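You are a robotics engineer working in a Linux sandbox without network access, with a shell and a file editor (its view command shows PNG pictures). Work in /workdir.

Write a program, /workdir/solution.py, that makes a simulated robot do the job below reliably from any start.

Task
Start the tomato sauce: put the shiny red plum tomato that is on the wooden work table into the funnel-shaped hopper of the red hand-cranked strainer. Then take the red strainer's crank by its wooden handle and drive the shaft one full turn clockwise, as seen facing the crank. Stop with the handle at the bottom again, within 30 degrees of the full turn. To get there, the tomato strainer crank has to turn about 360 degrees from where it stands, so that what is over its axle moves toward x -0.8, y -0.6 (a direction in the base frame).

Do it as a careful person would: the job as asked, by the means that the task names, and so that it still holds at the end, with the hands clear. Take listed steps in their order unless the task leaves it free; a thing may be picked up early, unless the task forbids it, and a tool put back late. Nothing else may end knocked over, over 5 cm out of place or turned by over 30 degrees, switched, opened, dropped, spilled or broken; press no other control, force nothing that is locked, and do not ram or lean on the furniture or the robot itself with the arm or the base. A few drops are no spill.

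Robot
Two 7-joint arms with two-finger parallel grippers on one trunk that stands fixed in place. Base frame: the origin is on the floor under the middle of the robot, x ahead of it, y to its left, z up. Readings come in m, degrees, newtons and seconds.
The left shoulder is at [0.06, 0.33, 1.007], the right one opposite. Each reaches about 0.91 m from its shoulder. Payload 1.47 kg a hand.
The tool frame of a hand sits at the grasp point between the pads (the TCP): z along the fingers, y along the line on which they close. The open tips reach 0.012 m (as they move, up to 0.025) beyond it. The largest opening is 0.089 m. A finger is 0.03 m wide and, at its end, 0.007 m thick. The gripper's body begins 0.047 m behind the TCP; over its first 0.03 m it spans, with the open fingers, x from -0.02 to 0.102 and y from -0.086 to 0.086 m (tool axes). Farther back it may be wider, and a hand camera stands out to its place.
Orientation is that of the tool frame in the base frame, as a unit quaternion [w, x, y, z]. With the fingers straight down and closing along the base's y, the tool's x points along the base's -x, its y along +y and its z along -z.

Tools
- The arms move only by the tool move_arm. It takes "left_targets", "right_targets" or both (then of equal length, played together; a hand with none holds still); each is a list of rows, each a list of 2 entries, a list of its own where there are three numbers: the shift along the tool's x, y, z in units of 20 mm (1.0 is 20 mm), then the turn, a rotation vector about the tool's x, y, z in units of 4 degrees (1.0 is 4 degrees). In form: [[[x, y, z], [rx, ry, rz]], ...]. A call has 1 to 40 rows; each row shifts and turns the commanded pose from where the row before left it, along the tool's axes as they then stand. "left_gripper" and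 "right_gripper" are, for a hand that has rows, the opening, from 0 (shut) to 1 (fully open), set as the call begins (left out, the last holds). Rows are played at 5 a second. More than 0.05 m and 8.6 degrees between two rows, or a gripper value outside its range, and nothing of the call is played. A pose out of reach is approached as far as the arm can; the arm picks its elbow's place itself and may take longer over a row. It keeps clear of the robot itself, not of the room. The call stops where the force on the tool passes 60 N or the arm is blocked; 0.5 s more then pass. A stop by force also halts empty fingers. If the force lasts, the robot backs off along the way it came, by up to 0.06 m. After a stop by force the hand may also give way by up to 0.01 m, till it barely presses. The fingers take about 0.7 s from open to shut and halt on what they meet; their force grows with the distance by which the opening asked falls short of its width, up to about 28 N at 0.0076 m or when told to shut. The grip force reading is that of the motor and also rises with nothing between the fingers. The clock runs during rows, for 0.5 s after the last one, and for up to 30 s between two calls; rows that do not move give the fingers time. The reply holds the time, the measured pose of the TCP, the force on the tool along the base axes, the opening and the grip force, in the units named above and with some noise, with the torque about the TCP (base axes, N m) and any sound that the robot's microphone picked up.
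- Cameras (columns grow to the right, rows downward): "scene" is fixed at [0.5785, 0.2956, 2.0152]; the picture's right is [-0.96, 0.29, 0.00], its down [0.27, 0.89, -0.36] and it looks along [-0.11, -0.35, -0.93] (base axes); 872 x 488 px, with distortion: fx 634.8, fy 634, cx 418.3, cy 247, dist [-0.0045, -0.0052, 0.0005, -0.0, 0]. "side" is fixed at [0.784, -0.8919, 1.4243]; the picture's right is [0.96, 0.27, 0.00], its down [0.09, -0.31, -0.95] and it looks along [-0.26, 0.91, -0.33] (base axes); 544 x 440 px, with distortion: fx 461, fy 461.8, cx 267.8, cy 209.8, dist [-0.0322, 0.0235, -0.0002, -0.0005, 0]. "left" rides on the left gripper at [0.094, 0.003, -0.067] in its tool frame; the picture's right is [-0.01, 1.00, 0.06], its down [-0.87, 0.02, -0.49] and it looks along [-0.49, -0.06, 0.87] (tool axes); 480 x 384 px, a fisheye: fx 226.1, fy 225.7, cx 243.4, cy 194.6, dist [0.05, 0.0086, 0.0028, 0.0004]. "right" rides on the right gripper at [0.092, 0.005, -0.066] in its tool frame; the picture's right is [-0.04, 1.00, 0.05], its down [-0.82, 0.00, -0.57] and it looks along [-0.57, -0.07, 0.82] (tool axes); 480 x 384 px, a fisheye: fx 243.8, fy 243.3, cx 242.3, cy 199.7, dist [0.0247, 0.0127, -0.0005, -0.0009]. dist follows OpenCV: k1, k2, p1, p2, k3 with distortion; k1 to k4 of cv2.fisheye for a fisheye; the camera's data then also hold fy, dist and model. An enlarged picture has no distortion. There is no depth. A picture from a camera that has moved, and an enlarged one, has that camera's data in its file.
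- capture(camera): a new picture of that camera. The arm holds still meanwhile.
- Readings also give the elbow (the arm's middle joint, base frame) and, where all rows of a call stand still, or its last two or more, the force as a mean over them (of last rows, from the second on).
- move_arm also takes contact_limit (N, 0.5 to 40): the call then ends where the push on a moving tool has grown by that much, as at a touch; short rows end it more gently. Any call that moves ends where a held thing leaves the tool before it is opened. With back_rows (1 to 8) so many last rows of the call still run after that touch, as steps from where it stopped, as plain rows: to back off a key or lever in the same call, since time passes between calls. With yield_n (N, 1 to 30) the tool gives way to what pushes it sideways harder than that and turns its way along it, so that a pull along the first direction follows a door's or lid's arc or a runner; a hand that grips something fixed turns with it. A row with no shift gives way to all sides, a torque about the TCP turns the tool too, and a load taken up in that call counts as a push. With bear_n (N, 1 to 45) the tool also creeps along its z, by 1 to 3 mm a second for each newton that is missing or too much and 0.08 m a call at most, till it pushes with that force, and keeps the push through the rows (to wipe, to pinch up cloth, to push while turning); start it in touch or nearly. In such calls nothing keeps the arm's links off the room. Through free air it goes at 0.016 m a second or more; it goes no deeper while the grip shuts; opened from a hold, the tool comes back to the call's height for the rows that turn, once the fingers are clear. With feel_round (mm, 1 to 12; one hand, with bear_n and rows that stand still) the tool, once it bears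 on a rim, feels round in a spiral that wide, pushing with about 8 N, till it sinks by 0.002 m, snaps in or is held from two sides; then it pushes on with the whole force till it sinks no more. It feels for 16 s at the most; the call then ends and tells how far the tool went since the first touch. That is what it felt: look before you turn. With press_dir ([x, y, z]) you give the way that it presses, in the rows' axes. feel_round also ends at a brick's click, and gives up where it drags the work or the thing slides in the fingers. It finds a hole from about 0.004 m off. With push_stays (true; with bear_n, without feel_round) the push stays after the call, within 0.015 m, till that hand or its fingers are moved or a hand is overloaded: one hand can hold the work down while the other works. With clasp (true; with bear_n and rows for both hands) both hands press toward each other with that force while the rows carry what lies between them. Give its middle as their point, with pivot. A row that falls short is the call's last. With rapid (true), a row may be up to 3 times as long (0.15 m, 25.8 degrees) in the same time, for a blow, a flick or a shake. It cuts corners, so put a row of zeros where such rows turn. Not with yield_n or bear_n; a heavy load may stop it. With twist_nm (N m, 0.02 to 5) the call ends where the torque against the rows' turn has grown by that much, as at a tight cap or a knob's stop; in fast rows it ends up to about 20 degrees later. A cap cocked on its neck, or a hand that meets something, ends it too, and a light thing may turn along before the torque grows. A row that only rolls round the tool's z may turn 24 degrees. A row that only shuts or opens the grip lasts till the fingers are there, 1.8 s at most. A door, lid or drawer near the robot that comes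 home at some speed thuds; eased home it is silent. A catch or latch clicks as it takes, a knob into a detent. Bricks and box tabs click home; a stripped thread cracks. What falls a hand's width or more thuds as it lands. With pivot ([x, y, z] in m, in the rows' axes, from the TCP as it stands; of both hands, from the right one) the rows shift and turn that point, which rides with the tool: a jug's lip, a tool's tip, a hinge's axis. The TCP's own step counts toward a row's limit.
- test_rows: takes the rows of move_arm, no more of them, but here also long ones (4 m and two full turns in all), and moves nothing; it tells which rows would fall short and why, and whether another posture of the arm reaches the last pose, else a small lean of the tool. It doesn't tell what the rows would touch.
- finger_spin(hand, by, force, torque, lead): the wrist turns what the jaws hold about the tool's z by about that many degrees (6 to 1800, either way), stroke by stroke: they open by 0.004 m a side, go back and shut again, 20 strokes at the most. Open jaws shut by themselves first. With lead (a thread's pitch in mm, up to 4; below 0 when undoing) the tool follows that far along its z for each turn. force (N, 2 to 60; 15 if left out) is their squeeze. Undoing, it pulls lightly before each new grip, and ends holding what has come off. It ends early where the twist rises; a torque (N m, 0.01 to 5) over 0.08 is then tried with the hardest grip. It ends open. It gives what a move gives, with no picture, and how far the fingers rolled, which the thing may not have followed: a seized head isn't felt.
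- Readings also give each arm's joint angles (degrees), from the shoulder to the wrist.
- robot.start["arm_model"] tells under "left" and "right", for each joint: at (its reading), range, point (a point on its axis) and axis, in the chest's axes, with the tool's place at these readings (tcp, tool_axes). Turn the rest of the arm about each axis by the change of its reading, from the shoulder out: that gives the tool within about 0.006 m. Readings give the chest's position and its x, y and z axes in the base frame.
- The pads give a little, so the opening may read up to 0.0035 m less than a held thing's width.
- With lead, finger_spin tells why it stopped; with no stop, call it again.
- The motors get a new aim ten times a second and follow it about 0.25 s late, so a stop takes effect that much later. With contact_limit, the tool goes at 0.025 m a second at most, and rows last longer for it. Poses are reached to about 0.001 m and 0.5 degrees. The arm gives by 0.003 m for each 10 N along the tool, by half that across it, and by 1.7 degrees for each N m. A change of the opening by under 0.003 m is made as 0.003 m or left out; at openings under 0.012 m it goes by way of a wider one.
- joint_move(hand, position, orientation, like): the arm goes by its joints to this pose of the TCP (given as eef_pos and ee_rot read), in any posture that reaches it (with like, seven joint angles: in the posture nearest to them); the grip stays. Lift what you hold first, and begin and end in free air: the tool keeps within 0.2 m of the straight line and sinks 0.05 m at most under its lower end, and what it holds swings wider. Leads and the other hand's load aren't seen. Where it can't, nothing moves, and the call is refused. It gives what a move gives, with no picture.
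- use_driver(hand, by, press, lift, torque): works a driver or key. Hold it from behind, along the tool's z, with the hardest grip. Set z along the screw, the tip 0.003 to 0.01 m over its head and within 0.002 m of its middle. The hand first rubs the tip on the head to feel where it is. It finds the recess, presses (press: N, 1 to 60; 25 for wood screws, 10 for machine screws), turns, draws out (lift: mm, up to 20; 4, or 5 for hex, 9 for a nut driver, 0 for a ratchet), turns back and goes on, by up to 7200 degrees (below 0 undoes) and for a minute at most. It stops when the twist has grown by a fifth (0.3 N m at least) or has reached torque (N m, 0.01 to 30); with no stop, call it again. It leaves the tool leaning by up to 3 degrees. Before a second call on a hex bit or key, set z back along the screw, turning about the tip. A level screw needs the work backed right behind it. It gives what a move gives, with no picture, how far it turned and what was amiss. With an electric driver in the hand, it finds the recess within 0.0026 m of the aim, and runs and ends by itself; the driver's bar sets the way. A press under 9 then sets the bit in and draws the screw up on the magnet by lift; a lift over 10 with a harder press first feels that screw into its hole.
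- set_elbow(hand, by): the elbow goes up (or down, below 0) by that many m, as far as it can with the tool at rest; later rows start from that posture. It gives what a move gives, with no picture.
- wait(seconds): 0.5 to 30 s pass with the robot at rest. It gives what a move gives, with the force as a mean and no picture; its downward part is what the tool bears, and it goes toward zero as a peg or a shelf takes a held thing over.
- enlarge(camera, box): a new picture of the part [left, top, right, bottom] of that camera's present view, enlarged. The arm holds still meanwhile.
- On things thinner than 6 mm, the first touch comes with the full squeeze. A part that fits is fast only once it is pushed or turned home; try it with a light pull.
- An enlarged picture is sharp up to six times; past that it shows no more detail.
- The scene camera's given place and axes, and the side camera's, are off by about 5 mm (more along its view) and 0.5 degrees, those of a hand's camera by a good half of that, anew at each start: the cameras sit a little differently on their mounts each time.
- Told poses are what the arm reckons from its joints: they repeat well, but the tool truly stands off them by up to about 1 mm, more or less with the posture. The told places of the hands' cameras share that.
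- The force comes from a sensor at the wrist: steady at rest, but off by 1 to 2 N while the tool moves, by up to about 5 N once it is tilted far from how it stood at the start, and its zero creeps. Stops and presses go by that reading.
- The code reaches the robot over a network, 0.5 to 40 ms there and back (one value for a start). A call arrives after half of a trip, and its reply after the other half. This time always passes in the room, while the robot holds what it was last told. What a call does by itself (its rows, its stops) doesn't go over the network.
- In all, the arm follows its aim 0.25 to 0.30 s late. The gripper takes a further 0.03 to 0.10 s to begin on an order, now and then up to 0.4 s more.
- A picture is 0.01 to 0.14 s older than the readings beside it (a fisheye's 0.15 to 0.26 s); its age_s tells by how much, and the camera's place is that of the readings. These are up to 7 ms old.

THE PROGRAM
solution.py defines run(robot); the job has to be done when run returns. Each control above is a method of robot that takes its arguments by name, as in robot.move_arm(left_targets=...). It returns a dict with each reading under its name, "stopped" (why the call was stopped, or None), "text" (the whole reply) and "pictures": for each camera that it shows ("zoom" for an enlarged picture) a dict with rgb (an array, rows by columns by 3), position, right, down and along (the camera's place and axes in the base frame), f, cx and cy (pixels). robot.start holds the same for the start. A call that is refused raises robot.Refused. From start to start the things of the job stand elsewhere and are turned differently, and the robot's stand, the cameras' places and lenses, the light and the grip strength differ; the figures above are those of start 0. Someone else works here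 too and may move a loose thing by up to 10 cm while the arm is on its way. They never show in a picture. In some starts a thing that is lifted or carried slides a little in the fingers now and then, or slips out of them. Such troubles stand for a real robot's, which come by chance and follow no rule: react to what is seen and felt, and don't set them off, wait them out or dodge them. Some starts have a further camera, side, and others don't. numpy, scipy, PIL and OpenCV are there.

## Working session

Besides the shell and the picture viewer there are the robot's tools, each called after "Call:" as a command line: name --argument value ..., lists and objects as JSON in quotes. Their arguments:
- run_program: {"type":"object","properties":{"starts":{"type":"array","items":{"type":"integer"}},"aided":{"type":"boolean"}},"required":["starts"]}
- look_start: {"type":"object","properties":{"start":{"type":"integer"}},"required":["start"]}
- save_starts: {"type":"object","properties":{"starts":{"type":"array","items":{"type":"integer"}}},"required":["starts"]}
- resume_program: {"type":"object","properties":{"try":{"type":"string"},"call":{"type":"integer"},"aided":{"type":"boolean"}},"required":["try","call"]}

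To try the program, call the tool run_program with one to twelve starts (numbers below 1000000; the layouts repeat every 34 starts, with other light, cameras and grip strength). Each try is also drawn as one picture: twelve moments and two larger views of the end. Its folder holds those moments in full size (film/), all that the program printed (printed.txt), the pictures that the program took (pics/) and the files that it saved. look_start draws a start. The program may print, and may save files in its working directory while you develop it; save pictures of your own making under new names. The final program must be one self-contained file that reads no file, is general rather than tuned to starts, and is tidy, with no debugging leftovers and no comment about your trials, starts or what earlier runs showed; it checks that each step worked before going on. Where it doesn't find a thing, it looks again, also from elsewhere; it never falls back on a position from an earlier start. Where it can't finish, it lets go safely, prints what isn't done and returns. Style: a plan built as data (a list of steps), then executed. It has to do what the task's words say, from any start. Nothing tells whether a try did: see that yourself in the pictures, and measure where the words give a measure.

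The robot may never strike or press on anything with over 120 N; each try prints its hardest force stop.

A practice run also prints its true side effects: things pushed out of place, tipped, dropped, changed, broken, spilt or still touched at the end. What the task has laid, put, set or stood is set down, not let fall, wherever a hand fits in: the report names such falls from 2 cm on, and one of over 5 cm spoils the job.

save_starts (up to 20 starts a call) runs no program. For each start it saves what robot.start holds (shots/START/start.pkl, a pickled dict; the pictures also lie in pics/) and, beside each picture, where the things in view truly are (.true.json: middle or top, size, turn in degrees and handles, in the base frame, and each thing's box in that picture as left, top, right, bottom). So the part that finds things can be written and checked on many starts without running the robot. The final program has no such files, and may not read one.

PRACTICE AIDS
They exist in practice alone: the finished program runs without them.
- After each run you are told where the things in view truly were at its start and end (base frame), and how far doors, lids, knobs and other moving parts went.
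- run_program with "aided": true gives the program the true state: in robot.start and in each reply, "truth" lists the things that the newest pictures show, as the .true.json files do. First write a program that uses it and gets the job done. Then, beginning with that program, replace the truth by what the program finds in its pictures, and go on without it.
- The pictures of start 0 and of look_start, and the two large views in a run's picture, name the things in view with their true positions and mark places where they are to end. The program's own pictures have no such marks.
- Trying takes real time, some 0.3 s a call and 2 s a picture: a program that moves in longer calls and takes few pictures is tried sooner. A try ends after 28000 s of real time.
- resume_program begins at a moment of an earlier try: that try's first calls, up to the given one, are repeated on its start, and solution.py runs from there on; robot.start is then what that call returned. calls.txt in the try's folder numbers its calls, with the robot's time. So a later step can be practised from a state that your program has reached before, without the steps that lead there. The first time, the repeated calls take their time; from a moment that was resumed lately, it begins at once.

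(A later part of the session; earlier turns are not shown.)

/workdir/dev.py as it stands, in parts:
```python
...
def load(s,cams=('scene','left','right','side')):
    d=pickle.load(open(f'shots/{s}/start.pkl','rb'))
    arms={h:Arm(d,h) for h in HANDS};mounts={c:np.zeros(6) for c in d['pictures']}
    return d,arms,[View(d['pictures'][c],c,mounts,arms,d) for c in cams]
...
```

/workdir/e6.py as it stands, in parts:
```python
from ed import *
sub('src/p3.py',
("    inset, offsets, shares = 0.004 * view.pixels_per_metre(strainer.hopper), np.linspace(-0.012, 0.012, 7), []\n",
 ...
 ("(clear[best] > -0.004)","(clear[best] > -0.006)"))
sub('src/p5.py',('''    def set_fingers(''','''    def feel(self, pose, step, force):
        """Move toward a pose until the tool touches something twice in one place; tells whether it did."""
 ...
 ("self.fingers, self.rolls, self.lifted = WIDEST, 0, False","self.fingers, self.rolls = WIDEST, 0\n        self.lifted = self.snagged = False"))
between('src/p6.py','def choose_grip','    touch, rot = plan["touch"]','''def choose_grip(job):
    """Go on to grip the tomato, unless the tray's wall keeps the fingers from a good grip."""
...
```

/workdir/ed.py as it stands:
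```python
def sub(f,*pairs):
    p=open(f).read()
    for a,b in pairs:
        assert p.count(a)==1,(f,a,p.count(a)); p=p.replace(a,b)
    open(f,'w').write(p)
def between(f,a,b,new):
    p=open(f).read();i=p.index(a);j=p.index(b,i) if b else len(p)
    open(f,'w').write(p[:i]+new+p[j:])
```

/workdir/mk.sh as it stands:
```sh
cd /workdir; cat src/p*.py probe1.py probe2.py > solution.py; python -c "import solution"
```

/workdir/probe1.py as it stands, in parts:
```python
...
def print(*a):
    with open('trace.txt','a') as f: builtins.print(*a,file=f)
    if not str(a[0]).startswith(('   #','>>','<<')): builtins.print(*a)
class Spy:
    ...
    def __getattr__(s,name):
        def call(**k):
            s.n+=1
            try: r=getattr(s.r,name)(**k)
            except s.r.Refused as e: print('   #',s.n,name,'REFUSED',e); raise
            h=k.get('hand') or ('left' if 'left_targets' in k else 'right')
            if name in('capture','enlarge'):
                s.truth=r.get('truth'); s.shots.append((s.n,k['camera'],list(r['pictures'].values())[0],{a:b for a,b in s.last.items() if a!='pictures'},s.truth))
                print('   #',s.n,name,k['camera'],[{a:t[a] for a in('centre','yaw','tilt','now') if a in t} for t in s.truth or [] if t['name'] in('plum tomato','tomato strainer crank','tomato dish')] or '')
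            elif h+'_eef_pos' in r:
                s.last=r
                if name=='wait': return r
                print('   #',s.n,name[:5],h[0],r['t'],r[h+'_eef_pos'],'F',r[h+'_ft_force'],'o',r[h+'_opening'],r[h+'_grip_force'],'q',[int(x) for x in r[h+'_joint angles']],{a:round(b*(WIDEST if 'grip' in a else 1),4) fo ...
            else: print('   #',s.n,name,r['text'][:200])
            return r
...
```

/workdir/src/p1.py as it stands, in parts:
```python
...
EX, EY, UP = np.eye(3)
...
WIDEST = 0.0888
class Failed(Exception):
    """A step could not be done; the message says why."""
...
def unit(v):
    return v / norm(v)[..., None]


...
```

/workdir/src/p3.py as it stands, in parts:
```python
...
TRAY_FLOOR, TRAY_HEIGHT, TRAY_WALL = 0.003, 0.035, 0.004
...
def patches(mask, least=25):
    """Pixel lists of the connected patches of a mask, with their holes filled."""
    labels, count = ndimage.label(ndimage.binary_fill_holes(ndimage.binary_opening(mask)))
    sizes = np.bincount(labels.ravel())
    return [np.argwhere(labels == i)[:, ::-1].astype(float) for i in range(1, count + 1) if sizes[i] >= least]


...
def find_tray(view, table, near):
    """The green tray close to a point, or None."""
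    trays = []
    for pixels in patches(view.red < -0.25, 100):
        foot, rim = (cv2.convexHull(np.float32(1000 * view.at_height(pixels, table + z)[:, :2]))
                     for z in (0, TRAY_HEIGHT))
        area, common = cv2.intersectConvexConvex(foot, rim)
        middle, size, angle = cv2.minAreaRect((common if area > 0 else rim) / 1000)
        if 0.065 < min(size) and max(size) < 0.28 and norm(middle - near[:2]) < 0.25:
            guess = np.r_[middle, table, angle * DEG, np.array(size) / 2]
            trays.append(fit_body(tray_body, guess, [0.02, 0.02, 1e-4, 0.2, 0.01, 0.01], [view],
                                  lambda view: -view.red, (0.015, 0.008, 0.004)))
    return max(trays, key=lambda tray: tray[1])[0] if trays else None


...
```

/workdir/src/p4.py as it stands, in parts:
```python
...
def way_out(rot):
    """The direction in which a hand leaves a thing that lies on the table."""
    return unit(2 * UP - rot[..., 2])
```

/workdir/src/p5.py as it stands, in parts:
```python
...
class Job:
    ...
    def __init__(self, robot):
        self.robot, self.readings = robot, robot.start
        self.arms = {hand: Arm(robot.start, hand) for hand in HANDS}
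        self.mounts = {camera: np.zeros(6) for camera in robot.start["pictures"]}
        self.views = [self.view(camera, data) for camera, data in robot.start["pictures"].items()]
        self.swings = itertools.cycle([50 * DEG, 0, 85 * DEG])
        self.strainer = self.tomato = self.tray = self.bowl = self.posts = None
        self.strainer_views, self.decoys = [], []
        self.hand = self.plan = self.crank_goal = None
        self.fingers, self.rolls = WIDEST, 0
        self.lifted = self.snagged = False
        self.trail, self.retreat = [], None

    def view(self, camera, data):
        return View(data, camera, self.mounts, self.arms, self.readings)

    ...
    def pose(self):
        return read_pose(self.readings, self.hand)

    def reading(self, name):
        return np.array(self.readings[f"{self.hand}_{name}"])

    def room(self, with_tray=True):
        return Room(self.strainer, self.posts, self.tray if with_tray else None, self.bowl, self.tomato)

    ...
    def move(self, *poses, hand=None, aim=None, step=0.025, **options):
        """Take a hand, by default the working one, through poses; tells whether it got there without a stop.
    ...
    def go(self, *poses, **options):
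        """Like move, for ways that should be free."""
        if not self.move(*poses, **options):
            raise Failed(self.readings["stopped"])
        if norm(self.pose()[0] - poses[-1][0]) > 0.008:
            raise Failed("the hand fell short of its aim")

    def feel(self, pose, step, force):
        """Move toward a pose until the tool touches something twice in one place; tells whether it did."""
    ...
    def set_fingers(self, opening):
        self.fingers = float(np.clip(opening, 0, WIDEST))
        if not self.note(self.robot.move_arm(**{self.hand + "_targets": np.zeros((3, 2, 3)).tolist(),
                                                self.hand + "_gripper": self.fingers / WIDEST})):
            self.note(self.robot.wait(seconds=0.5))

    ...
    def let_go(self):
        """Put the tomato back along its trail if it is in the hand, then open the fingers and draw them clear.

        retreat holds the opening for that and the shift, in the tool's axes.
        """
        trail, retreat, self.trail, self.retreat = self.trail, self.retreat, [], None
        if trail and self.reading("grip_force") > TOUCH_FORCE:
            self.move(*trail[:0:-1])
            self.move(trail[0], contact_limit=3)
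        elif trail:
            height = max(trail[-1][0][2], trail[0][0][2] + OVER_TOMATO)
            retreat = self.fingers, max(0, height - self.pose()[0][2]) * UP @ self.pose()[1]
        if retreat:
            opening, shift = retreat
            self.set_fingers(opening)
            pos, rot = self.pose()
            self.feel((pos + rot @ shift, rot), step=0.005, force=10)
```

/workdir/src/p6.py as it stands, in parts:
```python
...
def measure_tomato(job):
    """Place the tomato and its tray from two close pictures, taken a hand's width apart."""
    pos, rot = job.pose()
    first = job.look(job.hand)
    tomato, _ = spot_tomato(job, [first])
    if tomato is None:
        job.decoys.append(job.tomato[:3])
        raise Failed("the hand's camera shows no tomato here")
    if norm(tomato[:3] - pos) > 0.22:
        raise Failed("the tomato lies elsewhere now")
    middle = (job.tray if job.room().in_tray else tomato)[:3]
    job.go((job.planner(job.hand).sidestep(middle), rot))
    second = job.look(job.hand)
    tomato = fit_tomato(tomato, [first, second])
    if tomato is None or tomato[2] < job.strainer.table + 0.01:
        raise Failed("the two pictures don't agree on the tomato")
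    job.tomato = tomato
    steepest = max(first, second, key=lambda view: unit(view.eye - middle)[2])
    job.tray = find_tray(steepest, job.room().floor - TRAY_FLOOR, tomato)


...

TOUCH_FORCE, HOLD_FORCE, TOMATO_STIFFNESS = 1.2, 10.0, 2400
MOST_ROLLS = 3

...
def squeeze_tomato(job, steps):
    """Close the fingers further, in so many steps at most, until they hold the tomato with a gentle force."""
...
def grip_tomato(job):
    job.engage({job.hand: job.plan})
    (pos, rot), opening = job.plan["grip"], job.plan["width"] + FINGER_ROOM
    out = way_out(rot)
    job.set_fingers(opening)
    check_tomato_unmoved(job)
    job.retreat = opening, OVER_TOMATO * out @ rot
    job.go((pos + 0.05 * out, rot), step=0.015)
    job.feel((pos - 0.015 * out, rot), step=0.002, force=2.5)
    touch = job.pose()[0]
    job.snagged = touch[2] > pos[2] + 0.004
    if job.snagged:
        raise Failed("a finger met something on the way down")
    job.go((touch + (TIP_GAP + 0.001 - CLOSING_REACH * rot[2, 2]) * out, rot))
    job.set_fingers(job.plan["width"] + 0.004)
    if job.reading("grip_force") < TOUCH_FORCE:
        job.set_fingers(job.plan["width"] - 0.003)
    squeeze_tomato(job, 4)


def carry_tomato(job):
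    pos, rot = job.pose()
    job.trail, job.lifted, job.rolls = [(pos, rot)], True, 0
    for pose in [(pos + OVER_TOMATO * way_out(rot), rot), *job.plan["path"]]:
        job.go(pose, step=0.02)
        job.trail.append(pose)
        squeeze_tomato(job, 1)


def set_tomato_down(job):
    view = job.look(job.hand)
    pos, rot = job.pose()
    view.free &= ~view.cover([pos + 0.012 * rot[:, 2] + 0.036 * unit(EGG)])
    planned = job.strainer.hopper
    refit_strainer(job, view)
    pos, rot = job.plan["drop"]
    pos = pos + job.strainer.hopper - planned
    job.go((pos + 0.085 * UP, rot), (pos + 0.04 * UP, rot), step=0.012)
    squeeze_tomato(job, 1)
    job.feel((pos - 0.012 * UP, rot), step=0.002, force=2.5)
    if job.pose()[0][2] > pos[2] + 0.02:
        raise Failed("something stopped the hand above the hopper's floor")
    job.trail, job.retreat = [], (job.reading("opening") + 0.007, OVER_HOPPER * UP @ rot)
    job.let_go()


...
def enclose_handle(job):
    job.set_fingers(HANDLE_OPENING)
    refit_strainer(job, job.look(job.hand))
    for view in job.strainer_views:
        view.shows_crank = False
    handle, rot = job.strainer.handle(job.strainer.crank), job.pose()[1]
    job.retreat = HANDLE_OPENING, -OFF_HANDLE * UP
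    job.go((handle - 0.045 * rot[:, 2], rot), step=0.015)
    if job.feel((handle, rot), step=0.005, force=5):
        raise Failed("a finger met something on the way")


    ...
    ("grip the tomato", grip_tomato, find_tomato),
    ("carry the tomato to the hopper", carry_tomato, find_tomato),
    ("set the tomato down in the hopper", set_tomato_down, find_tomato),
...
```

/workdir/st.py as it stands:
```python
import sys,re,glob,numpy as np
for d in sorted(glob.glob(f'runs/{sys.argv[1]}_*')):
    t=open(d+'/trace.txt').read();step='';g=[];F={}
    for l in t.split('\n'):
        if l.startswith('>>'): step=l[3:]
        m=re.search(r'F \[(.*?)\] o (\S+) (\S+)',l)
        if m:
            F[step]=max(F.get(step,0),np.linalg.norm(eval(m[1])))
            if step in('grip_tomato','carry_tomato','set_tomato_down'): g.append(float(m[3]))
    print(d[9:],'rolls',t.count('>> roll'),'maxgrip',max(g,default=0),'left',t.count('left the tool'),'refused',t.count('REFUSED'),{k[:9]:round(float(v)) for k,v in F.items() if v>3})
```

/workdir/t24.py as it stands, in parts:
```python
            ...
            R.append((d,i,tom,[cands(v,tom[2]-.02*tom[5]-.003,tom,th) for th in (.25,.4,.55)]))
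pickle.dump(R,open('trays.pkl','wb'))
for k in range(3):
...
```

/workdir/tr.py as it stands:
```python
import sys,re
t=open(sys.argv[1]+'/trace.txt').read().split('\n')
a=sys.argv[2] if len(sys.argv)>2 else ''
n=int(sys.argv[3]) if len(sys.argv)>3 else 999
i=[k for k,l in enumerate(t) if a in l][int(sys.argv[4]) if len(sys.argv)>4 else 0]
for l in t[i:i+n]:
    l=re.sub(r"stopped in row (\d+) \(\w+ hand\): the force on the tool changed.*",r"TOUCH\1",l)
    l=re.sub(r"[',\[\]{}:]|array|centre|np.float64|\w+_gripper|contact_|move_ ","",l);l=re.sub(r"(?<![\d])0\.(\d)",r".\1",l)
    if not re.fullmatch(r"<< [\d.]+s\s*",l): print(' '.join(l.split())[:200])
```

```bash
cd /workdir && export OMP_NUM_THREADS=1 && python - <<'E'
import pickle,numpy as np
np.set_printoptions(suppress=True,precision=4)
for d,i,tom,C in pickle.load(open('trays.pkl','rb')):
    b=max([c for c in C if c],key=lambda c:c[1],default=None)
    if b is None or max(b[0][4:])<.075 or min(b[0][4:])<.05 or C[0] is None: print(d[5:],i,[c and (c[0][4:],round(c[1],2)) for c in C])
from ed import *
sub('src/p3.py',
('''    """The green tray close to a point, or None."""
    trays = []
    for pixels in patches(view.red < -0.25, 100):
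''','''    """The green tray close to a point, or None. Several shades are tried, since a floor may look greenish too."""
    trays = []
    for pixels in [patch for shade in (0.25, 0.4, 0.55) for patch in patches(view.red < -shade, 100)]:
'''))
sub('src/p6.py',
('''    steepest = max(first, second, key=lambda view: unit(view.eye - middle)[2])
    job.tray = find_tray(steepest, job.room().floor - TRAY_FLOOR, tomato)
''','''    steepest_first = sorted([first, second], key=lambda view: -unit(view.eye - middle)[2])
    trays = (find_tray(view, job.room().floor - TRAY_FLOOR, tomato) for view in steepest_first)
    job.tray = next((tray for tray in trays if tray is not None), job.tray)
'''),
('''TOUCH_FORCE, HOLD_FORCE, TOMATO_STIFFNESS = 1.2, 10.0, 2400
''','''TOUCH_FORCE, HOLD_FORCE, HEAVIEST_TOMATO = 1.2, 10.0, 1.4  # N
TOMATO_STIFFNESS = 2400  # N/m
'''),
('''    job.go((pos + 0.05 * out, rot), step=0.015)
''','''    job.go((pos + 0.05 * out, rot), step=0.005, contact_limit=8)
'''),
('''    job.set_fingers(job.plan["width"] + 0.004)
''','''    job.tare = job.weigh()
    job.set_fingers(job.plan["width"] + 0.004)
'''),
('''def carry_tomato(job):
    pos, rot = job.pose()
    job.trail, job.lifted, job.rolls = [(pos, rot)], True, 0
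''','''def lift_tomato(job):
    """Raise the tomato a little and weigh it, to be sure that nothing else is caught between the fingers."""
    pos, rot = job.pose()
    job.trail = [(pos, rot), (pos + 0.025 * way_out(rot), rot)]
    job.go(job.trail[-1], step=0.006)
    job.snagged = job.weigh() - job.tare > HEAVIEST_TOMATO
    if job.snagged:
        raise Failed("something else comes up with it")
    squeeze_tomato(job, 1)


def carry_tomato(job):
    pos, rot = job.trail[0]
    job.lifted, job.rolls = True, 0
'''),
('''(pos + 0.04 * UP, rot), step=0.012)''','''(pos + 0.04 * UP, rot), step=0.005, contact_limit=8)'''),
('''    job.go((handle - 0.045 * rot[:, 2], rot), step=0.015)
''',''),
('''    ("carry the tomato to the hopper"''','''    ("lift the tomato", lift_tomato, find_tomato),
    ("carry the tomato to the hopper"'''))
sub('src/p5.py',
('''self.fingers, self.rolls = WIDEST, 0''','''self.fingers, self.tare, self.rolls = WIDEST, 0.0, 0'''),
('''    def room(self, with_tray=True):''','''    def weigh(self):
        """The downward force on the working hand, at rest."""
        self.readings = self.robot.wait(seconds=1)
        return -self.reading("ft_force")[2]

    def room(self, with_tray=True):'''),
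('''            self.move(*trail[:0:-1])
            self.move(trail[0], contact_limit=3)
''','''            for pose in trail[:0:-1]:
                self.feel(pose, step=0.005, force=12)
            self.feel(trail[0], step=0.002, force=4)
'''))
E
sed -i "s/                if name=='wait': return r/                if name=='wait' and k['seconds']<1: return r/" probe1.py
sh mk.sh; grep -n -A12 "^def enclose_handle" src/p6.py
```

```text
020_start235 4 [(array([0.0763, 0.083 ]), np.float64(0.7)), (array([0.0776, 0.0729]), np.float64(0.73)), (array([0.0653, 0.0597]), np.float64(0.79))]
021_start239 3 [(array([0.0741, 0.0519]), np.float64(1.01)), (array([0.0727, 0.0499]), np.float64(1.01)), (array([0.0735, 0.051 ]), np.float64(0.99))]
021_start239 4 [(array([0.0739, 0.0525]), np.float64(1.0)), (array([0.0734, 0.0517]), np.float64(1.0)), (array([0.0733, 0.0515]), np.float64(1.01))]
021_start251 0 [None, (array([0.0771, 0.0543]), np.float64(0.92)), (array([0.076 , 0.0539]), np.float64(0.88))]
022_start252 0 [(array([0.0494, 0.076 ]), np.float64(0.96)), (array([0.0494, 0.076 ]), np.float64(0.97)), (array([0.0493, 0.0759]), np.float64(0.97))]
022_start252 1 [(array([0.0494, 0.0777]), np.float64(1.0)), (array([0.0493, 0.0777]), np.float64(1.0)), (array([0.0493, 0.0776]), np.float64(1.0))]
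023_start263 13 [(array([0.0826, 0.0402]), np.float64(0.99)), (array([0.0826, 0.0437]), np.float64(1.01)), (array([0.0825, 0.0378]), np.float64(1.02))]
023_start263 14 [None, None, None]
023_start265 1 [(array([0.08  , 0.0496]), np.float64(0.94)), (array([0.08  , 0.0495]), np.float64(0.95)), (array([0.0799, 0.0486]), np.float64(0.89))]
023_start267 4 [(array([0.0486, 0.082 ]), np.float64(1.0)), (array([0.0488, 0.0819]), np.float64(1.0)), (array([0.0484, 0.0821]), np.float64(0.98))]
023_start270 7 [None, None, None]
023_start270 8 [None, None, None]
023_start279 11 [(array([0.0639, 0.0641]), np.float64(0.84)), (array([0.0639, 0.064 ]), np.float64(0.84)), (array([0.0639, 0.0641]), np.float64(0.87))]
028_start1039 0 [None, (array([0.0857, 0.0565]), np.float64(0.9)), (array([0.0871, 0.0588]), np.float64(1.0))]
028_start1039 1 [None, (array([0.0865, 0.0592]), np.float64(0.98)), (array([0.0865, 0.059 ]), np.float64(0.98))]
242:def enclose_handle(job):
243-    job.set_fingers(HANDLE_OPENING)
244-    refit_strainer(job, job.look(job.hand))
245-    for view in job.strainer_views:
246-        view.shows_crank = False
247-    handle, rot = job.strainer.handle(job.strainer.crank), job.pose()[1]
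248-    job.retreat = HANDLE_OPENING, -OFF_HANDLE * UP
249-    if job.feel((handle, rot), step=0.005, force=5):
250-        raise Failed("a finger met something on the way")
251-
252-
253-def check_handle_held(job):
254-    if abs(job.reading("opening") - HANDLE_WIDTH) > 0.007:
```

```bash
cd /workdir && cat > probe8.py <<'E'
_choose=choose_grip;_once=[]
def choose_grip(job):
    if not _once: _once.append(1);job.tray=None
    return _choose(job)
PLAN=[(n,choose_grip if f is _choose else f,b) for n,f,b in PLAN]
E
cat src/p*.py probe1.py probe8.py probe2.py > solution.py; python -c "import solution"
```

```text
(no output)
```

Call:
run_program --starts '[1039,1042,1049,1045]' --aided true

```text
start 1039: the program ran to its end; ended at 233 s after 135 calls; force stops 0; side effects: none; picture: runs/029_start1039/film.png
truly, at the start (base frame, m): plum tomato middle [0.542, -0.547, 0.875], turned -175.0 degrees; tomato strainer hopper top [0.478, -0.187, 1.061], turned 7.0 degrees; tomato strainer crank middle [0.466, -0.086, 0.942], turned to 0.0 degrees (shut 0.0, open 360.0)
truly, at the end (base frame, m): plum tomato middle [0.479, -0.195, 1.078], turned -170.0 degrees; tomato strainer hopper top [0.478, -0.187, 1.061], turned 7.0 degrees; tomato strainer crank middle [0.472, -0.085, 0.943], turned to 364.4 degrees (shut 0.0, open 360.0)
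truly, parts that move: tomato strainer crank turns from 0 (shut) to 360 (open) degrees: 0 at the start, 0 to 364.4 on the way, 364.4 at the end; nutcracker lever turns from 0 (shut) to 85 (open) degrees: -0 at the start, -0 to -0 on the way, -0 at the end
Could not lift the tomato: something else comes up with it
The tomato is in the hopper and the crank has made one full turn.

start 1042: the program ran to its end; ended at 230 s after 128 calls; force stops 0; side effects: none; picture: runs/029_start1042/film.png
truly, at the start (base frame, m): plum tomato middle [0.745, -0.385, 0.875], turned -141.0 degrees; tomato strainer hopper top [0.399, 0.026, 1.06], turned 39.0 degrees; tomato strainer crank middle [0.334, 0.105, 0.942], turned to 0.0 degrees (shut 0.0, open 360.0)
truly, at the end (base frame, m): plum tomato middle [0.406, 0.022, 1.079], turned -140.0 degrees; tomato strainer hopper top [0.399, 0.026, 1.06], turned 39.0 degrees; tomato strainer crank middle [0.336, 0.107, 0.942], turned to 361.8 degrees (shut 0.0, open 360.0)
truly, parts that move: tomato strainer crank turns from 0 (shut) to 360 (open) degrees: 0 at the start, 0 to 361.8 on the way, 361.8 at the end; nutcracker lever turns from 0 (shut) to 85 (open) degrees: -0 at the start, -0 to -0 on the way, -0 at the end
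Could not grip the tomato: a finger met something on the way down
The tomato is in the hopper and the crank has made one full turn.

start 1049: the program ran to its end; ended at 223 s after 126 calls; force stops 0; side effects: none; picture: runs/029_start1049/film.png
truly, at the start (base frame, m): plum tomato middle [0.389, -0.855, 0.891], turned 178.0 degrees; tomato strainer hopper top [0.407, -0.297, 1.077], turned -5.0 degrees; tomato strainer crank middle [0.416, -0.195, 0.959], turned to 0.0 degrees (shut 0.0, open 360.0)
truly, at the end (base frame, m): plum tomato middle [0.409, -0.303, 1.094], turned -174.0 degrees; tomato strainer hopper top [0.407, -0.297, 1.077], turned -5.0 degrees; tomato strainer crank middle [0.419, -0.195, 0.959], turned to 362.0 degrees (shut 0.0, open 360.0)
truly, parts that move: tomato strainer crank turns from 0 (shut) to 360 (open) degrees: 0 at the start, 0 to 362 on the way, 362 at the end; nutcracker lever turns from 0 (shut) to 85 (open) degrees: -0 at the start, -0 to -0 on the way, -0 at the end
Could not grip the tomato: a finger met something on the way down
The tomato is in the hopper and the crank has made one full turn.

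start 1045: the program ran to its end; ended at 222 s after 124 calls; force stops 0; side effects: none; picture: runs/029_start1045/film.png
truly, at the start (base frame, m): plum tomato middle [0.747, -0.158, 0.88], turned -131.0 degrees; tomato strainer hopper top [0.372, 0.114, 1.065], turned 52.0 degrees; tomato strainer crank middle [0.292, 0.178, 0.947], turned to 0.0 degrees (shut 0.0, open 360.0)
truly, at the end (base frame, m): plum tomato middle [0.368, 0.121, 1.083], turned -122.0 degrees; tomato strainer hopper top [0.372, 0.114, 1.065], turned 52.0 degrees; tomato strainer crank middle [0.293, 0.18, 0.947], turned to 361.9 degrees (shut 0.0, open 360.0); nutcracker lever middle [0.595, 0.32, 1.028], turned to -0.0 degrees (shut 0.0, open 85.0); sauce bowl middle [0.509, -0.055, 0.902], turned 30.0 degrees
truly, parts that move: tomato strainer crank turns from 0 (shut) to 360 (open) degrees: 0 at the start, -0.4 to 361.9 on the way, 361.9 at the end; nutcracker lever turns from 0 (shut) to 85 (open) degrees: -0 at the start, -0 to -0 on the way, -0 at the end
Could not grip the tomato: a finger met something on the way down
The tomato is in the hopper and the crank has made one full turn.
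```

```bash
cd /workdir && for d in runs/029_*; do echo $d; grep -E " wait |Could" $d/trace.txt | sed -E 's/.*F (\[[^]]*\]) o ([^ ]*) ([^ ]*).*/\1 \3/' | tr '\n' ';'; echo; done; python tr.py runs/029_start1039 lift_tomato 12; python st.py 029; sh mk.sh
```

```text
runs/029_start1039
[-0.1, -0.1, 0.2] 0.1;[0.1, 0.2, -3.1] 10.0;Could not lift the tomato: something else comes up with it;[0.6, 0.2, 0.3] 0.1;[0.3, 0.1, -0.3] 9.6;
runs/029_start1042
Could not grip the tomato: a finger met something on the way down;[0.1, -0.3, -0.4] 0.0;[-0.1, -0.1, -0.6] 10.0;
runs/029_start1045
Could not grip the tomato: a finger met something on the way down;[0.4, -0.3, 0.2] 0.0;[0.2, -0.2, -0.4] 9.3;
runs/029_start1049
Could not grip the tomato: a finger met something on the way down;[0.1, -0.4, 0.2] 0.0;[-0.1, -0.2, -0.2] 9.8;
>> lift_tomato
# 20 r 35.1 .5444 -.5459 .9103 F .2 .6 -2.5 o .0399 9.9 q 11 32 -52 94 36 80 -150
# 21 wait r 36.6 .5446 -.5461 .9098 F .1 .2 -3.1 o .0399 10.0 q 11 32 -52 94 36 80 -150 seconds 1
Could not lift the tomato something else comes up with it
# 22 r 37.3 .5441 -.546 .9111 F .2 .1 -2.6 o .0399 10.1 q 12 32 -52 94 35 80 -150 limit 12
# 23 r 40.5 .5437 -.5433 .8872 F .4 .4 -1.5 o .0393 8.4 q 12 33 -50 96 36 77 -150 limit 4
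# 24 r 41.8 .5434 -.5428 .8876 F .3 .2 .0 o .0554 .0 q 12 33 -50 96 36 77 -150 .0562
# 25 r 46.1 .546 -.5497 .9778 F .1 .0 .0 o .0561 .0 q 10 29 -52 86 32 89 -146 limit 10
>> find_tomato
# 27 capture scene .539 -.544 .875 yaw -168.0 tilt 17 .466 -.086 .942 now .0 .477 -.571 .869 yaw -169.0 tilt 0
# 29 capture right .539 -.544 .875 yaw -168.0 tilt 17 .466 -.086 .942 now .0 .477 -.571 .869 yaw -169.0 tilt 0
# 31 capture left .539 -.544 .875 yaw -168.0 tilt 17 .466 -.086 .942 now .0 .477 -.571 .869 yaw -169.0 tilt 0
start1039 rolls 1 maxgrip 10.6 left 0 refused 0 {'lift_toma': 3, 'turn_cran': 5}
start1042 rolls 1 maxgrip 9.6 left 1 refused 0 {'set_tomat': 4, 'turn_cran': 6}
start1045 rolls 1 maxgrip 9.8 left 0 refused 0 {'turn_cran': 6}
start1049 rolls 1 maxgrip 10.3 left 0 refused 0 {'turn_cran': 5}
```

```bash
cd /workdir && cat src/p*.py > solution.py; awk 'length>120{print FNR": "length}' solution.py; python -c "import solution"; grep -nE "open\(|pickle|Spy|trace" solution.py; cp solution.py final_v2.py; md5sum solution.py
```

```text
4e9913f3f110ecdfec60bb3986988ca5  solution.py
```

Call:
run_program --starts '[2040,2041,2042,2043,2044,2045,2046,2047,2048,2049,2050,2051]'

```text
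start 2040: the program ran to its end; ended at 254 s after 134 calls; force stops 0; side effects: none; picture: runs/030_start2040/film.png
truly, at the start (base frame, m): plum tomato middle [0.828, -0.204, 0.881], turned -136.0 degrees; tomato strainer hopper top [0.513, 0.084, 1.066], turned 40.0 degrees; tomato strainer crank middle [0.448, 0.163, 0.948], turned to 0.0 degrees (shut 0.0, open 360.0)
truly, at the end (base frame, m): plum tomato middle [0.519, 0.089, 1.086], turned -59.0 degrees; tomato strainer hopper top [0.513, 0.084, 1.066], turned 40.0 degrees; tomato strainer crank middle [0.451, 0.166, 0.948], turned to 363.4 degrees (shut 0.0, open 360.0)
truly, parts that move: tomato strainer crank turns from 0 (shut) to 360 (open) degrees: 0 at the start, -0.2 to 363.4 on the way, 363.4 at the end; nutcracker lever turns from 0 (shut) to 85 (open) degrees: -0 at the start, -0 to -0 on the way, -0 at the end
Could not lift the tomato: something else comes up with it
The tomato is in the hopper and the crank has made one full turn.

start 2041: the program ran to its end; ended at 232 s after 126 calls; force stops 0; side effects: none; picture: runs/030_start2041/film.png
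truly, at the start (base frame, m): plum tomato middle [0.847, -0.235, 0.884], turned -141.0 degrees; tomato strainer hopper top [0.48, 0.134, 1.07], turned 46.0 degrees; tomato strainer crank middle [0.407, 0.206, 0.952], turned to 0.0 degrees (shut 0.0, open 360.0)
truly, at the end (base frame, m): plum tomato middle [0.485, 0.14, 1.087], turned -48.0 degrees; tomato strainer hopper top [0.48, 0.134, 1.07], turned 46.0 degrees; tomato strainer crank middle [0.408, 0.207, 0.952], turned to 361.3 degrees (shut 0.0, open 360.0)
truly, parts that move: tomato strainer crank turns from 0 (shut) to 360 (open) degrees: 0 at the start, 0 to 361.3 on the way, 361.3 at the end; nutcracker lever turns from 0 (shut) to 85 (open) degrees: -0 at the start, -0 to -0 on the way, -0 at the end
Could not grip the tomato: a finger met something on the way down
The tomato is in the hopper and the crank has made one full turn.

start 2042: the program ran to its end; ended at 169 s after 89 calls; force stops 0; side effects: none; picture: runs/030_start2042/film.png
truly, at the start (base frame, m): plum tomato middle [0.742, -0.082, 0.878], turned -126.0 degrees; tomato strainer hopper top [0.466, 0.164, 1.064], turned 49.0 degrees; tomato strainer crank middle [0.389, 0.231, 0.946], turned to 0.0 degrees (shut 0.0, open 360.0)
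truly, at the end (base frame, m): plum tomato middle [0.469, 0.161, 1.081], turned -44.0 degrees; tomato strainer hopper top [0.466, 0.164, 1.064], turned 49.0 degrees; tomato strainer crank middle [0.391, 0.234, 0.946], turned to 362.2 degrees (shut 0.0, open 360.0)
truly, parts that move: tomato strainer crank turns from 0 (shut) to 360 (open) degrees: 0 at the start, -0.1 to 362.2 on the way, 362.2 at the end; nutcracker lever turns from 0 (shut) to 85 (open) degrees: -0 at the start, -0 to -0 on the way, -0 at the end
The tomato is in the hopper and the crank has made one full turn.

start 2043: the program ran to its end; ended at 173 s after 85 calls; force stops 0; side effects: none; picture: runs/030_start2043/film.png
truly, at the start (base frame, m): plum tomato middle [0.802, -0.24, 0.882], turned -145.0 degrees; tomato strainer hopper top [0.47, 0.122, 1.067], turned 44.0 degrees; tomato strainer crank middle [0.4, 0.196, 0.949], turned to 0.0 degrees (shut 0.0, open 360.0)
truly, at the end (base frame, m): plum tomato middle [0.478, 0.124, 1.086], turned -51.0 degrees; tomato strainer hopper top [0.47, 0.122, 1.067], turned 44.0 degrees; tomato strainer crank middle [0.404, 0.201, 0.949], turned to 364.2 degrees (shut 0.0, open 360.0)
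truly, parts that move: tomato strainer crank turns from 0 (shut) to 360 (open) degrees: 0 at the start, 0 to 364.2 on the way, 364.2 at the end; nutcracker lever turns from 0 (shut) to 85 (open) degrees: -0 at the start, -0 to -0 on the way, -0 at the end
The tomato is in the hopper and the crank has made one full turn.

start 2044: the program ran to its end; ended at 170 s after 89 calls; force stops 0; side effects: none; picture: runs/030_start2044/film.png
truly, at the start (base frame, m): plum tomato middle [0.73, -0.159, 0.877], turned -132.0 degrees; tomato strainer hopper top [0.471, 0.114, 1.064], turned 46.0 degrees; tomato strainer crank middle [0.398, 0.186, 0.945], turned to 0.0 degrees (shut 0.0, open 360.0)
truly, at the end (base frame, m): plum tomato middle [0.477, 0.117, 1.082], turned -45.0 degrees; tomato strainer hopper top [0.471, 0.114, 1.064], turned 46.0 degrees; tomato strainer crank middle [0.4, 0.188, 0.945], turned to 361.7 degrees (shut 0.0, open 360.0)
truly, parts that move: tomato strainer crank turns from 0 (shut) to 360 (open) degrees: 0 at the start, -0.1 to 361.7 on the way, 361.7 at the end; nutcracker lever turns from 0 (shut) to 85 (open) degrees: -0 at the start, -0 to -0 on the way, -0 at the end
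The tomato is in the hopper and the crank has made one full turn.

start 2045: the program ran to its end; ended at 156 s after 83 calls; force stops 0; side effects: none; picture: runs/030_start2045/film.png
truly, at the start (base frame, m): plum tomato middle [0.729, -0.556, 0.878], turned -145.0 degrees; tomato strainer hopper top [0.373, -0.104, 1.064], turned 38.0 degrees; tomato strainer crank middle [0.309, -0.023, 0.946], turned to 0.0 degrees (shut 0.0, open 360.0)
truly, at the end (base frame, m): plum tomato middle [0.376, -0.107, 1.083], turned -131.0 degrees; tomato strainer hopper top [0.373, -0.104, 1.064], turned 38.0 degrees; tomato strainer crank middle [0.311, -0.022, 0.946], turned to 361.6 degrees (shut 0.0, open 360.0); nutcracker lever middle [0.637, 0.045, 1.027], turned to -0.0 degrees (shut 0.0, open 85.0); sauce bowl middle [0.468, -0.313, 0.9], turned 60.0 degrees
truly, parts that move: tomato strainer crank turns from 0 (shut) to 360 (open) degrees: 0 at the start, -0.6 to 361.6 on the way, 361.6 at the end; nutcracker lever turns from 0 (shut) to 85 (open) degrees: -0 at the start, -0 to -0 on the way, -0 at the end
The tomato is in the hopper and the crank has made one full turn.

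start 2046: the program ran to its end; ended at 200 s after 102 calls; force stops 0; side effects: none; picture: runs/030_start2046/film.png
truly, at the start (base frame, m): plum tomato middle [0.826, -0.284, 0.894], turned -133.0 degrees; tomato strainer hopper top [0.473, 0.094, 1.079], turned 41.0 degrees; tomato strainer crank middle [0.406, 0.172, 0.96], turned to 0.0 degrees (shut 0.0, open 360.0)
truly, at the end (base frame, m): plum tomato middle [0.475, 0.098, 1.097], turned -43.0 degrees; tomato strainer hopper top [0.473, 0.094, 1.079], turned 41.0 degrees; tomato strainer crank middle [0.408, 0.174, 0.96], turned to 361.5 degrees (shut 0.0, open 360.0)
truly, parts that move: tomato strainer crank turns from 0 (shut) to 360 (open) degrees: 0 at the start, 0 to 361.5 on the way, 361.5 at the end; nutcracker lever turns from 0 (shut) to 85 (open) degrees: -0 at the start, -0 to -0 on the way, -0 at the end
The tomato is in the hopper and the crank has made one full turn.

start 2047: the program ran to its end; ended at 193 s after 101 calls; force stops 0; side effects: none; picture: runs/030_start2047/film.png
truly, at the start (base frame, m): plum tomato middle [0.76, 0.487, 0.892], turned -47.0 degrees; tomato strainer hopper top [0.459, 0.186, 1.078], turned 128.0 degrees; tomato strainer crank middle [0.379, 0.123, 0.959], turned to 0.0 degrees (shut 0.0, open 360.0); nutcracker lever middle [0.31, 0.451, 1.041], turned to -0.0 degrees (shut 0.0, open 85.0)
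truly, at the end (base frame, m): plum tomato middle [0.456, 0.178, 1.097], turned -31.0 degrees; tomato strainer hopper top [0.459, 0.186, 1.078], turned 128.0 degrees; tomato strainer crank middle [0.378, 0.124, 0.959], turned to 361.3 degrees (shut 0.0, open 360.0); nutcracker lever middle [0.31, 0.451, 1.041], turned to -0.0 degrees (shut 0.0, open 85.0)
truly, parts that move: tomato strainer crank turns from 0 (shut) to 360 (open) degrees: 0 at the start, -1.3 to 361.3 on the way, 361.3 at the end; nutcracker lever turns from 0 (shut) to 85 (open) degrees: -0 at the start, -0 to -0 on the way, -0 at the end
The tomato is in the hopper and the crank has made one full turn.

start 2048: the program ran to its end; ended at 218 s after 121 calls; force stops 0; side effects: none; picture: runs/030_start2048/film.png
truly, at the start (base frame, m): plum tomato middle [0.766, -0.199, 0.881], turned -140.0 degrees; tomato strainer hopper top [0.519, 0.058, 1.066], turned 43.0 degrees; tomato strainer crank middle [0.449, 0.133, 0.948], turned to 0.0 degrees (shut 0.0, open 360.0)
truly, at the end (base frame, m): plum tomato middle [0.52, 0.06, 1.085], turned -57.0 degrees; tomato strainer hopper top [0.519, 0.058, 1.066], turned 43.0 degrees; tomato strainer crank middle [0.452, 0.135, 0.948], turned to 362.1 degrees (shut 0.0, open 360.0)
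truly, parts that move: tomato strainer crank turns from 0 (shut) to 360 (open) degrees: 0 at the start, 0 to 362.1 on the way, 362.1 at the end; nutcracker lever turns from 0 (shut) to 85 (open) degrees: -0 at the start, -0 to -0 on the way, -0 at the end
Could not grip the tomato: the tomato is no longer where it was measured
The tomato is in the hopper and the crank has made one full turn.

start 2049: the program ran to its end; ended at 168 s after 87 calls; force stops 0; side effects: none; picture: runs/030_start2049/film.png
truly, at the start (base frame, m): plum tomato middle [0.904, -0.335, 0.891], turned -134.0 degrees; tomato strainer hopper top [0.508, 0.083, 1.077], turned 44.0 degrees; tomato strainer crank middle [0.437, 0.157, 0.959], turned to 0.0 degrees (shut 0.0, open 360.0)
truly, at the end (base frame, m): plum tomato middle [0.505, 0.076, 1.094], turned -57.0 degrees; tomato strainer hopper top [0.508, 0.083, 1.077], turned 44.0 degrees; tomato strainer crank middle [0.439, 0.159, 0.959], turned to 361.8 degrees (shut 0.0, open 360.0)
truly, parts that move: tomato strainer crank turns from 0 (shut) to 360 (open) degrees: 0 at the start, -0.3 to 361.8 on the way, 361.8 at the end; nutcracker lever turns from 0 (shut) to 85 (open) degrees: -0 at the start, -0 to -0 on the way, -0 at the end
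The tomato is in the hopper and the crank has made one full turn.

start 2050: the program ran to its end; ended at 178 s after 89 calls; force stops 0; side effects: none; picture: runs/030_start2050/film.png
truly, at the start (base frame, m): plum tomato middle [0.88, -0.165, 0.876], turned -130.0 degrees; tomato strainer hopper top [0.523, 0.154, 1.061], turned 50.0 degrees; tomato strainer crank middle [0.445, 0.22, 0.942], turned to 0.0 degrees (shut 0.0, open 360.0)
truly, at the end (base frame, m): plum tomato middle [0.521, 0.147, 1.08], turned -46.0 degrees; tomato strainer hopper top [0.523, 0.154, 1.061], turned 50.0 degrees; tomato strainer crank middle [0.446, 0.222, 0.942], turned to 361.2 degrees (shut 0.0, open 360.0)
truly, parts that move: tomato strainer crank turns from 0 (shut) to 360 (open) degrees: 0 at the start, 0 to 361.2 on the way, 361.2 at the end; nutcracker lever turns from 0 (shut) to 85 (open) degrees: -0 at the start, -0 to -0 on the way, -0 at the end
The tomato is in the hopper and the crank has made one full turn.

start 2051: the program ran to its end; ended at 172 s after 89 calls; force stops 0; side effects: none; picture: runs/030_start2051/film.png
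truly, at the start (base frame, m): plum tomato middle [0.902, -0.183, 0.889], turned -127.0 degrees; tomato strainer hopper top [0.52, 0.167, 1.074], turned 50.0 degrees; tomato strainer crank middle [0.442, 0.232, 0.956], turned to 0.0 degrees (shut 0.0, open 360.0)
truly, at the end (base frame, m): plum tomato middle [0.514, 0.166, 1.094], turned -53.0 degrees; tomato strainer hopper top [0.52, 0.167, 1.074], turned 50.0 degrees; tomato strainer crank middle [0.444, 0.235, 0.956], turned to 362.1 degrees (shut 0.0, open 360.0)
truly, parts that move: tomato strainer crank turns from 0 (shut) to 360 (open) degrees: 0 at the start, 0 to 362.1 on the way, 362.1 at the end; nutcracker lever turns from 0 (shut) to 85 (open) degrees: -0 at the start, -0 to -0 on the way, -0 at the end
The tomato is in the hopper and the crank has made one full turn.
```

Call:
run_program --starts '[2052,2053,2054,2055,2056,2057,2058,2059,2060,2061,2062]'

```text
start 2052: the program ran to its end; ended at 164 s after 85 calls; force stops 0; side effects: none; picture: runs/031_start2052/film.png
truly, at the start (base frame, m): plum tomato middle [0.407, -0.791, 0.882], turned -173.0 degrees; tomato strainer hopper top [0.436, -0.273, 1.067], turned -1.0 degrees; tomato strainer crank middle [0.438, -0.171, 0.949], turned to 0.0 degrees (shut 0.0, open 360.0)
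truly, at the end (base frame, m): plum tomato middle [0.435, -0.281, 1.086], turned -169.0 degrees; tomato strainer hopper top [0.436, -0.273, 1.067], turned -1.0 degrees; tomato strainer crank middle [0.439, -0.171, 0.949], turned to 361.2 degrees (shut 0.0, open 360.0)
truly, parts that move: tomato strainer crank turns from 0 (shut) to 360 (open) degrees: 0 at the start, -0.1 to 361.2 on the way, 361.2 at the end; nutcracker lever turns from 0 (shut) to 85 (open) degrees: -0 at the start, -0 to -0 on the way, -0 at the end
The tomato is in the hopper and the crank has made one full turn.

start 2053: the program ran to its end; ended at 163 s after 88 calls; force stops 0; side effects: none; picture: runs/031_start2053/film.png
truly, at the start (base frame, m): plum tomato middle [0.509, -0.748, 0.878], turned -175.0 degrees; tomato strainer hopper top [0.464, -0.241, 1.062], turned 7.0 degrees; tomato strainer crank middle [0.452, -0.139, 0.944], turned to 0.0 degrees (shut 0.0, open 360.0)
truly, at the end (base frame, m): plum tomato middle [0.463, -0.243, 1.083], turned -172.0 degrees; tomato strainer hopper top [0.464, -0.241, 1.062], turned 7.0 degrees; tomato strainer crank middle [0.455, -0.139, 0.944], turned to 362.2 degrees (shut 0.0, open 360.0)
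truly, parts that move: tomato strainer crank turns from 0 (shut) to 360 (open) degrees: 0 at the start, -0.3 to 362.3 on the way, 362.2 at the end; nutcracker lever turns from 0 (shut) to 85 (open) degrees: -0 at the start, -0 to -0 on the way, -0 at the end
The tomato is in the hopper and the crank has made one full turn.

start 2054: the program ran to its end; ended at 159 s after 86 calls; force stops 0; side effects: none; picture: runs/031_start2054/film.png
truly, at the start (base frame, m): plum tomato middle [0.374, -0.89, 0.874], turned 180.0 degrees; tomato strainer hopper top [0.428, -0.272, 1.06], turned -2.0 degrees; tomato strainer crank middle [0.432, -0.17, 0.942], turned to 0.0 degrees (shut 0.0, open 360.0)
truly, at the end (base frame, m): plum tomato middle [0.428, -0.273, 1.078], turned -171.0 degrees; tomato strainer hopper top [0.428, -0.272, 1.06], turned -2.0 degrees; tomato strainer crank middle [0.434, -0.17, 0.942], turned to 361.6 degrees (shut 0.0, open 360.0)
truly, parts that move: tomato strainer crank turns from 0 (shut) to 360 (open) degrees: 0 at the start, 0 to 361.6 on the way, 361.6 at the end; nutcracker lever turns from 0 (shut) to 85 (open) degrees: -0 at the start, -0 to -0 on the way, -0 at the end
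The tomato is in the hopper and the crank has made one full turn.

start 2055: the program ran to its end; ended at 171 s after 89 calls; force stops 0; side effects: none; picture: runs/031_start2055/film.png
truly, at the start (base frame, m): plum tomato middle [0.831, -0.14, 0.883], turned -134.0 degrees; tomato strainer hopper top [0.473, 0.181, 1.069], turned 51.0 degrees; tomato strainer crank middle [0.394, 0.246, 0.951], turned to 0.0 degrees (shut 0.0, open 360.0)
truly, at the end (base frame, m): plum tomato middle [0.471, 0.181, 1.086], turned -43.0 degrees; tomato strainer hopper top [0.473, 0.181, 1.069], turned 51.0 degrees; tomato strainer crank middle [0.398, 0.251, 0.951], turned to 364.7 degrees (shut 0.0, open 360.0)
truly, parts that move: tomato strainer crank turns from 0 (shut) to 360 (open) degrees: 0 at the start, 0 to 364.7 on the way, 364.7 at the end; nutcracker lever turns from 0 (shut) to 85 (open) degrees: -0 at the start, -0 to -0 on the way, -0 at the end
The tomato is in the hopper and the crank has made one full turn.

start 2056: the program ran to its end; ended at 191 s after 103 calls; force stops 0; side effects: none; picture: runs/031_start2056/film.png
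truly, at the start (base frame, m): plum tomato middle [0.521, -0.663, 0.892], turned -175.0 degrees; tomato strainer hopper top [0.466, -0.217, 1.077], turned 1.0 degrees; tomato strainer crank middle [0.464, -0.114, 0.959], turned to 0.0 degrees (shut 0.0, open 360.0)
truly, at the end (base frame, m): plum tomato middle [0.466, -0.223, 1.096], turned -165.0 degrees; tomato strainer hopper top [0.466, -0.217, 1.077], turned 1.0 degrees; tomato strainer crank middle [0.469, -0.114, 0.959], turned to 363.2 degrees (shut 0.0, open 360.0)
truly, parts that move: tomato strainer crank turns from 0 (shut) to 360 (open) degrees: 0 at the start, -0.1 to 363.2 on the way, 363.2 at the end; nutcracker lever turns from 0 (shut) to 85 (open) degrees: -0 at the start, -0 to -0 on the way, -0 at the end
The tomato is in the hopper and the crank has made one full turn.

start 2057: the program ran to its end; ended at 172 s after 88 calls; force stops 0; side effects: none; picture: runs/031_start2057/film.png
truly, at the start (base frame, m): plum tomato middle [0.883, -0.323, 0.884], turned -133.0 degrees; tomato strainer hopper top [0.515, 0.065, 1.068], turned 43.0 degrees; tomato strainer crank middle [0.446, 0.14, 0.95], turned to 0.0 degrees (shut 0.0, open 360.0)
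truly, at the end (base frame, m): plum tomato middle [0.51, 0.06, 1.089], turned -56.0 degrees; tomato strainer hopper top [0.515, 0.065, 1.068], turned 43.0 degrees; tomato strainer crank middle [0.447, 0.141, 0.95], turned to 361.7 degrees (shut 0.0, open 360.0)
truly, parts that move: tomato strainer crank turns from 0 (shut) to 360 (open) degrees: 0 at the start, 0 to 361.7 on the way, 361.7 at the end; nutcracker lever turns from 0 (shut) to 85 (open) degrees: -0 at the start, -0 to -0 on the way, -0 at the end
The tomato is in the hopper and the crank has made one full turn.

start 2058: the program ran to its end; ended at 236 s after 125 calls; force stops 0; side effects: none; picture: runs/031_start2058/film.png
truly, at the start (base frame, m): plum tomato middle [0.745, -0.113, 0.885], turned -134.0 degrees; tomato strainer hopper top [0.477, 0.13, 1.071], turned 47.0 degrees; tomato strainer crank middle [0.402, 0.199, 0.953], turned to 0.0 degrees (shut 0.0, open 360.0)
truly, at the end (base frame, m): plum tomato middle [0.483, 0.133, 1.088], turned -54.0 degrees; tomato strainer hopper top [0.477, 0.13, 1.071], turned 47.0 degrees; tomato strainer crank middle [0.404, 0.201, 0.953], turned to 361.5 degrees (shut 0.0, open 360.0)
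truly, parts that move: tomato strainer crank turns from 0 (shut) to 360 (open) degrees: 0 at the start, -0.1 to 361.5 on the way, 361.5 at the end; nutcracker lever turns from 0 (shut) to 85 (open) degrees: -0 at the start, -0 to -0 on the way, -0 at the end
Could not grip the tomato: a finger met something on the way down
The tomato is in the hopper and the crank has made one full turn.

start 2059: the program ran to its end; ended at 184 s after 101 calls; force stops 0; side effects: none; picture: runs/031_start2059/film.png
truly, at the start (base frame, m): plum tomato middle [0.542, -0.547, 0.875], turned -175.0 degrees; tomato strainer hopper top [0.478, -0.187, 1.061], turned 7.0 degrees; tomato strainer crank middle [0.466, -0.086, 0.942], turned to 0.0 degrees (shut 0.0, open 360.0)
truly, at the end (base frame, m): plum tomato middle [0.479, -0.193, 1.078], turned -165.0 degrees; tomato strainer hopper top [0.478, -0.187, 1.061], turned 7.0 degrees; tomato strainer crank middle [0.467, -0.085, 0.942], turned to 361.2 degrees (shut 0.0, open 360.0)
truly, parts that move: tomato strainer crank turns from 0 (shut) to 360 (open) degrees: 0 at the start, 0 to 361.3 on the way, 361.2 at the end; nutcracker lever turns from 0 (shut) to 85 (open) degrees: -0 at the start, -0 to -0 on the way, -0 at the end
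The tomato is in the hopper and the crank has made one full turn.

start 2060: the program ran to its end; ended at 172 s after 88 calls; force stops 0; side effects: none; picture: runs/031_start2060/film.png
truly, at the start (base frame, m): plum tomato middle [0.778, -0.098, 0.874], turned -126.0 degrees; tomato strainer hopper top [0.484, 0.147, 1.06], turned 47.0 degrees; tomato strainer crank middle [0.409, 0.216, 0.942], turned to 0.0 degrees (shut 0.0, open 360.0)
truly, at the end (base frame, m): plum tomato middle [0.487, 0.152, 1.079], turned -61.0 degrees; tomato strainer hopper top [0.484, 0.147, 1.06], turned 47.0 degrees; tomato strainer crank middle [0.411, 0.218, 0.942], turned to 362.1 degrees (shut 0.0, open 360.0)
truly, parts that move: tomato strainer crank turns from 0 (shut) to 360 (open) degrees: 0 at the start, -0.4 to 362.2 on the way, 362.1 at the end; nutcracker lever turns from 0 (shut) to 85 (open) degrees: -0 at the start, -0 to -0 on the way, -0 at the end
The tomato is in the hopper and the crank has made one full turn.

start 2061: the program ran to its end; ended at 166 s after 87 calls; force stops 0; side effects: none; picture: runs/031_start2061/film.png
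truly, at the start (base frame, m): plum tomato middle [0.748, -0.312, 0.884], turned -139.0 degrees; tomato strainer hopper top [0.438, -0.011, 1.068], turned 38.0 degrees; tomato strainer crank middle [0.375, 0.069, 0.95], turned to 0.0 degrees (shut 0.0, open 360.0)
truly, at the end (base frame, m): plum tomato middle [0.439, -0.014, 1.087], turned -140.0 degrees; tomato strainer hopper top [0.438, -0.011, 1.068], turned 38.0 degrees; tomato strainer crank middle [0.377, 0.071, 0.95], turned to 362.2 degrees (shut 0.0, open 360.0)
truly, parts that move: tomato strainer crank turns from 0 (shut) to 360 (open) degrees: 0 at the start, 0 to 362.2 on the way, 362.2 at the end; nutcracker lever turns from 0 (shut) to 85 (open) degrees: -0 at the start, -0 to -0 on the way, -0 at the end
The tomato is in the hopper and the crank has made one full turn.

start 2062: the program ran to its end; ended at 192 s after 102 calls; force stops 0; side effects: none; picture: runs/031_start2062/film.png
truly, at the start (base frame, m): plum tomato middle [0.745, -0.386, 0.875], turned -141.0 degrees; tomato strainer hopper top [0.399, 0.026, 1.06], turned 39.0 degrees; tomato strainer crank middle [0.334, 0.105, 0.942], turned to 0.0 degrees (shut 0.0, open 360.0)
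truly, at the end (base frame, m): plum tomato middle [0.4, 0.026, 1.078], turned -135.0 degrees; tomato strainer hopper top [0.399, 0.026, 1.06], turned 39.0 degrees; tomato strainer crank middle [0.337, 0.107, 0.942], turned to 362.3 degrees (shut 0.0, open 360.0)
truly, parts that move: tomato strainer crank turns from 0 (shut) to 360 (open) degrees: 0 at the start, 0 to 362.3 on the way, 362.3 at the end; nutcracker lever turns from 0 (shut) to 85 (open) degrees: -0 at the start, -0 to -0 on the way, -0 at the end
The tomato is in the hopper and the crank has made one full turn.
```

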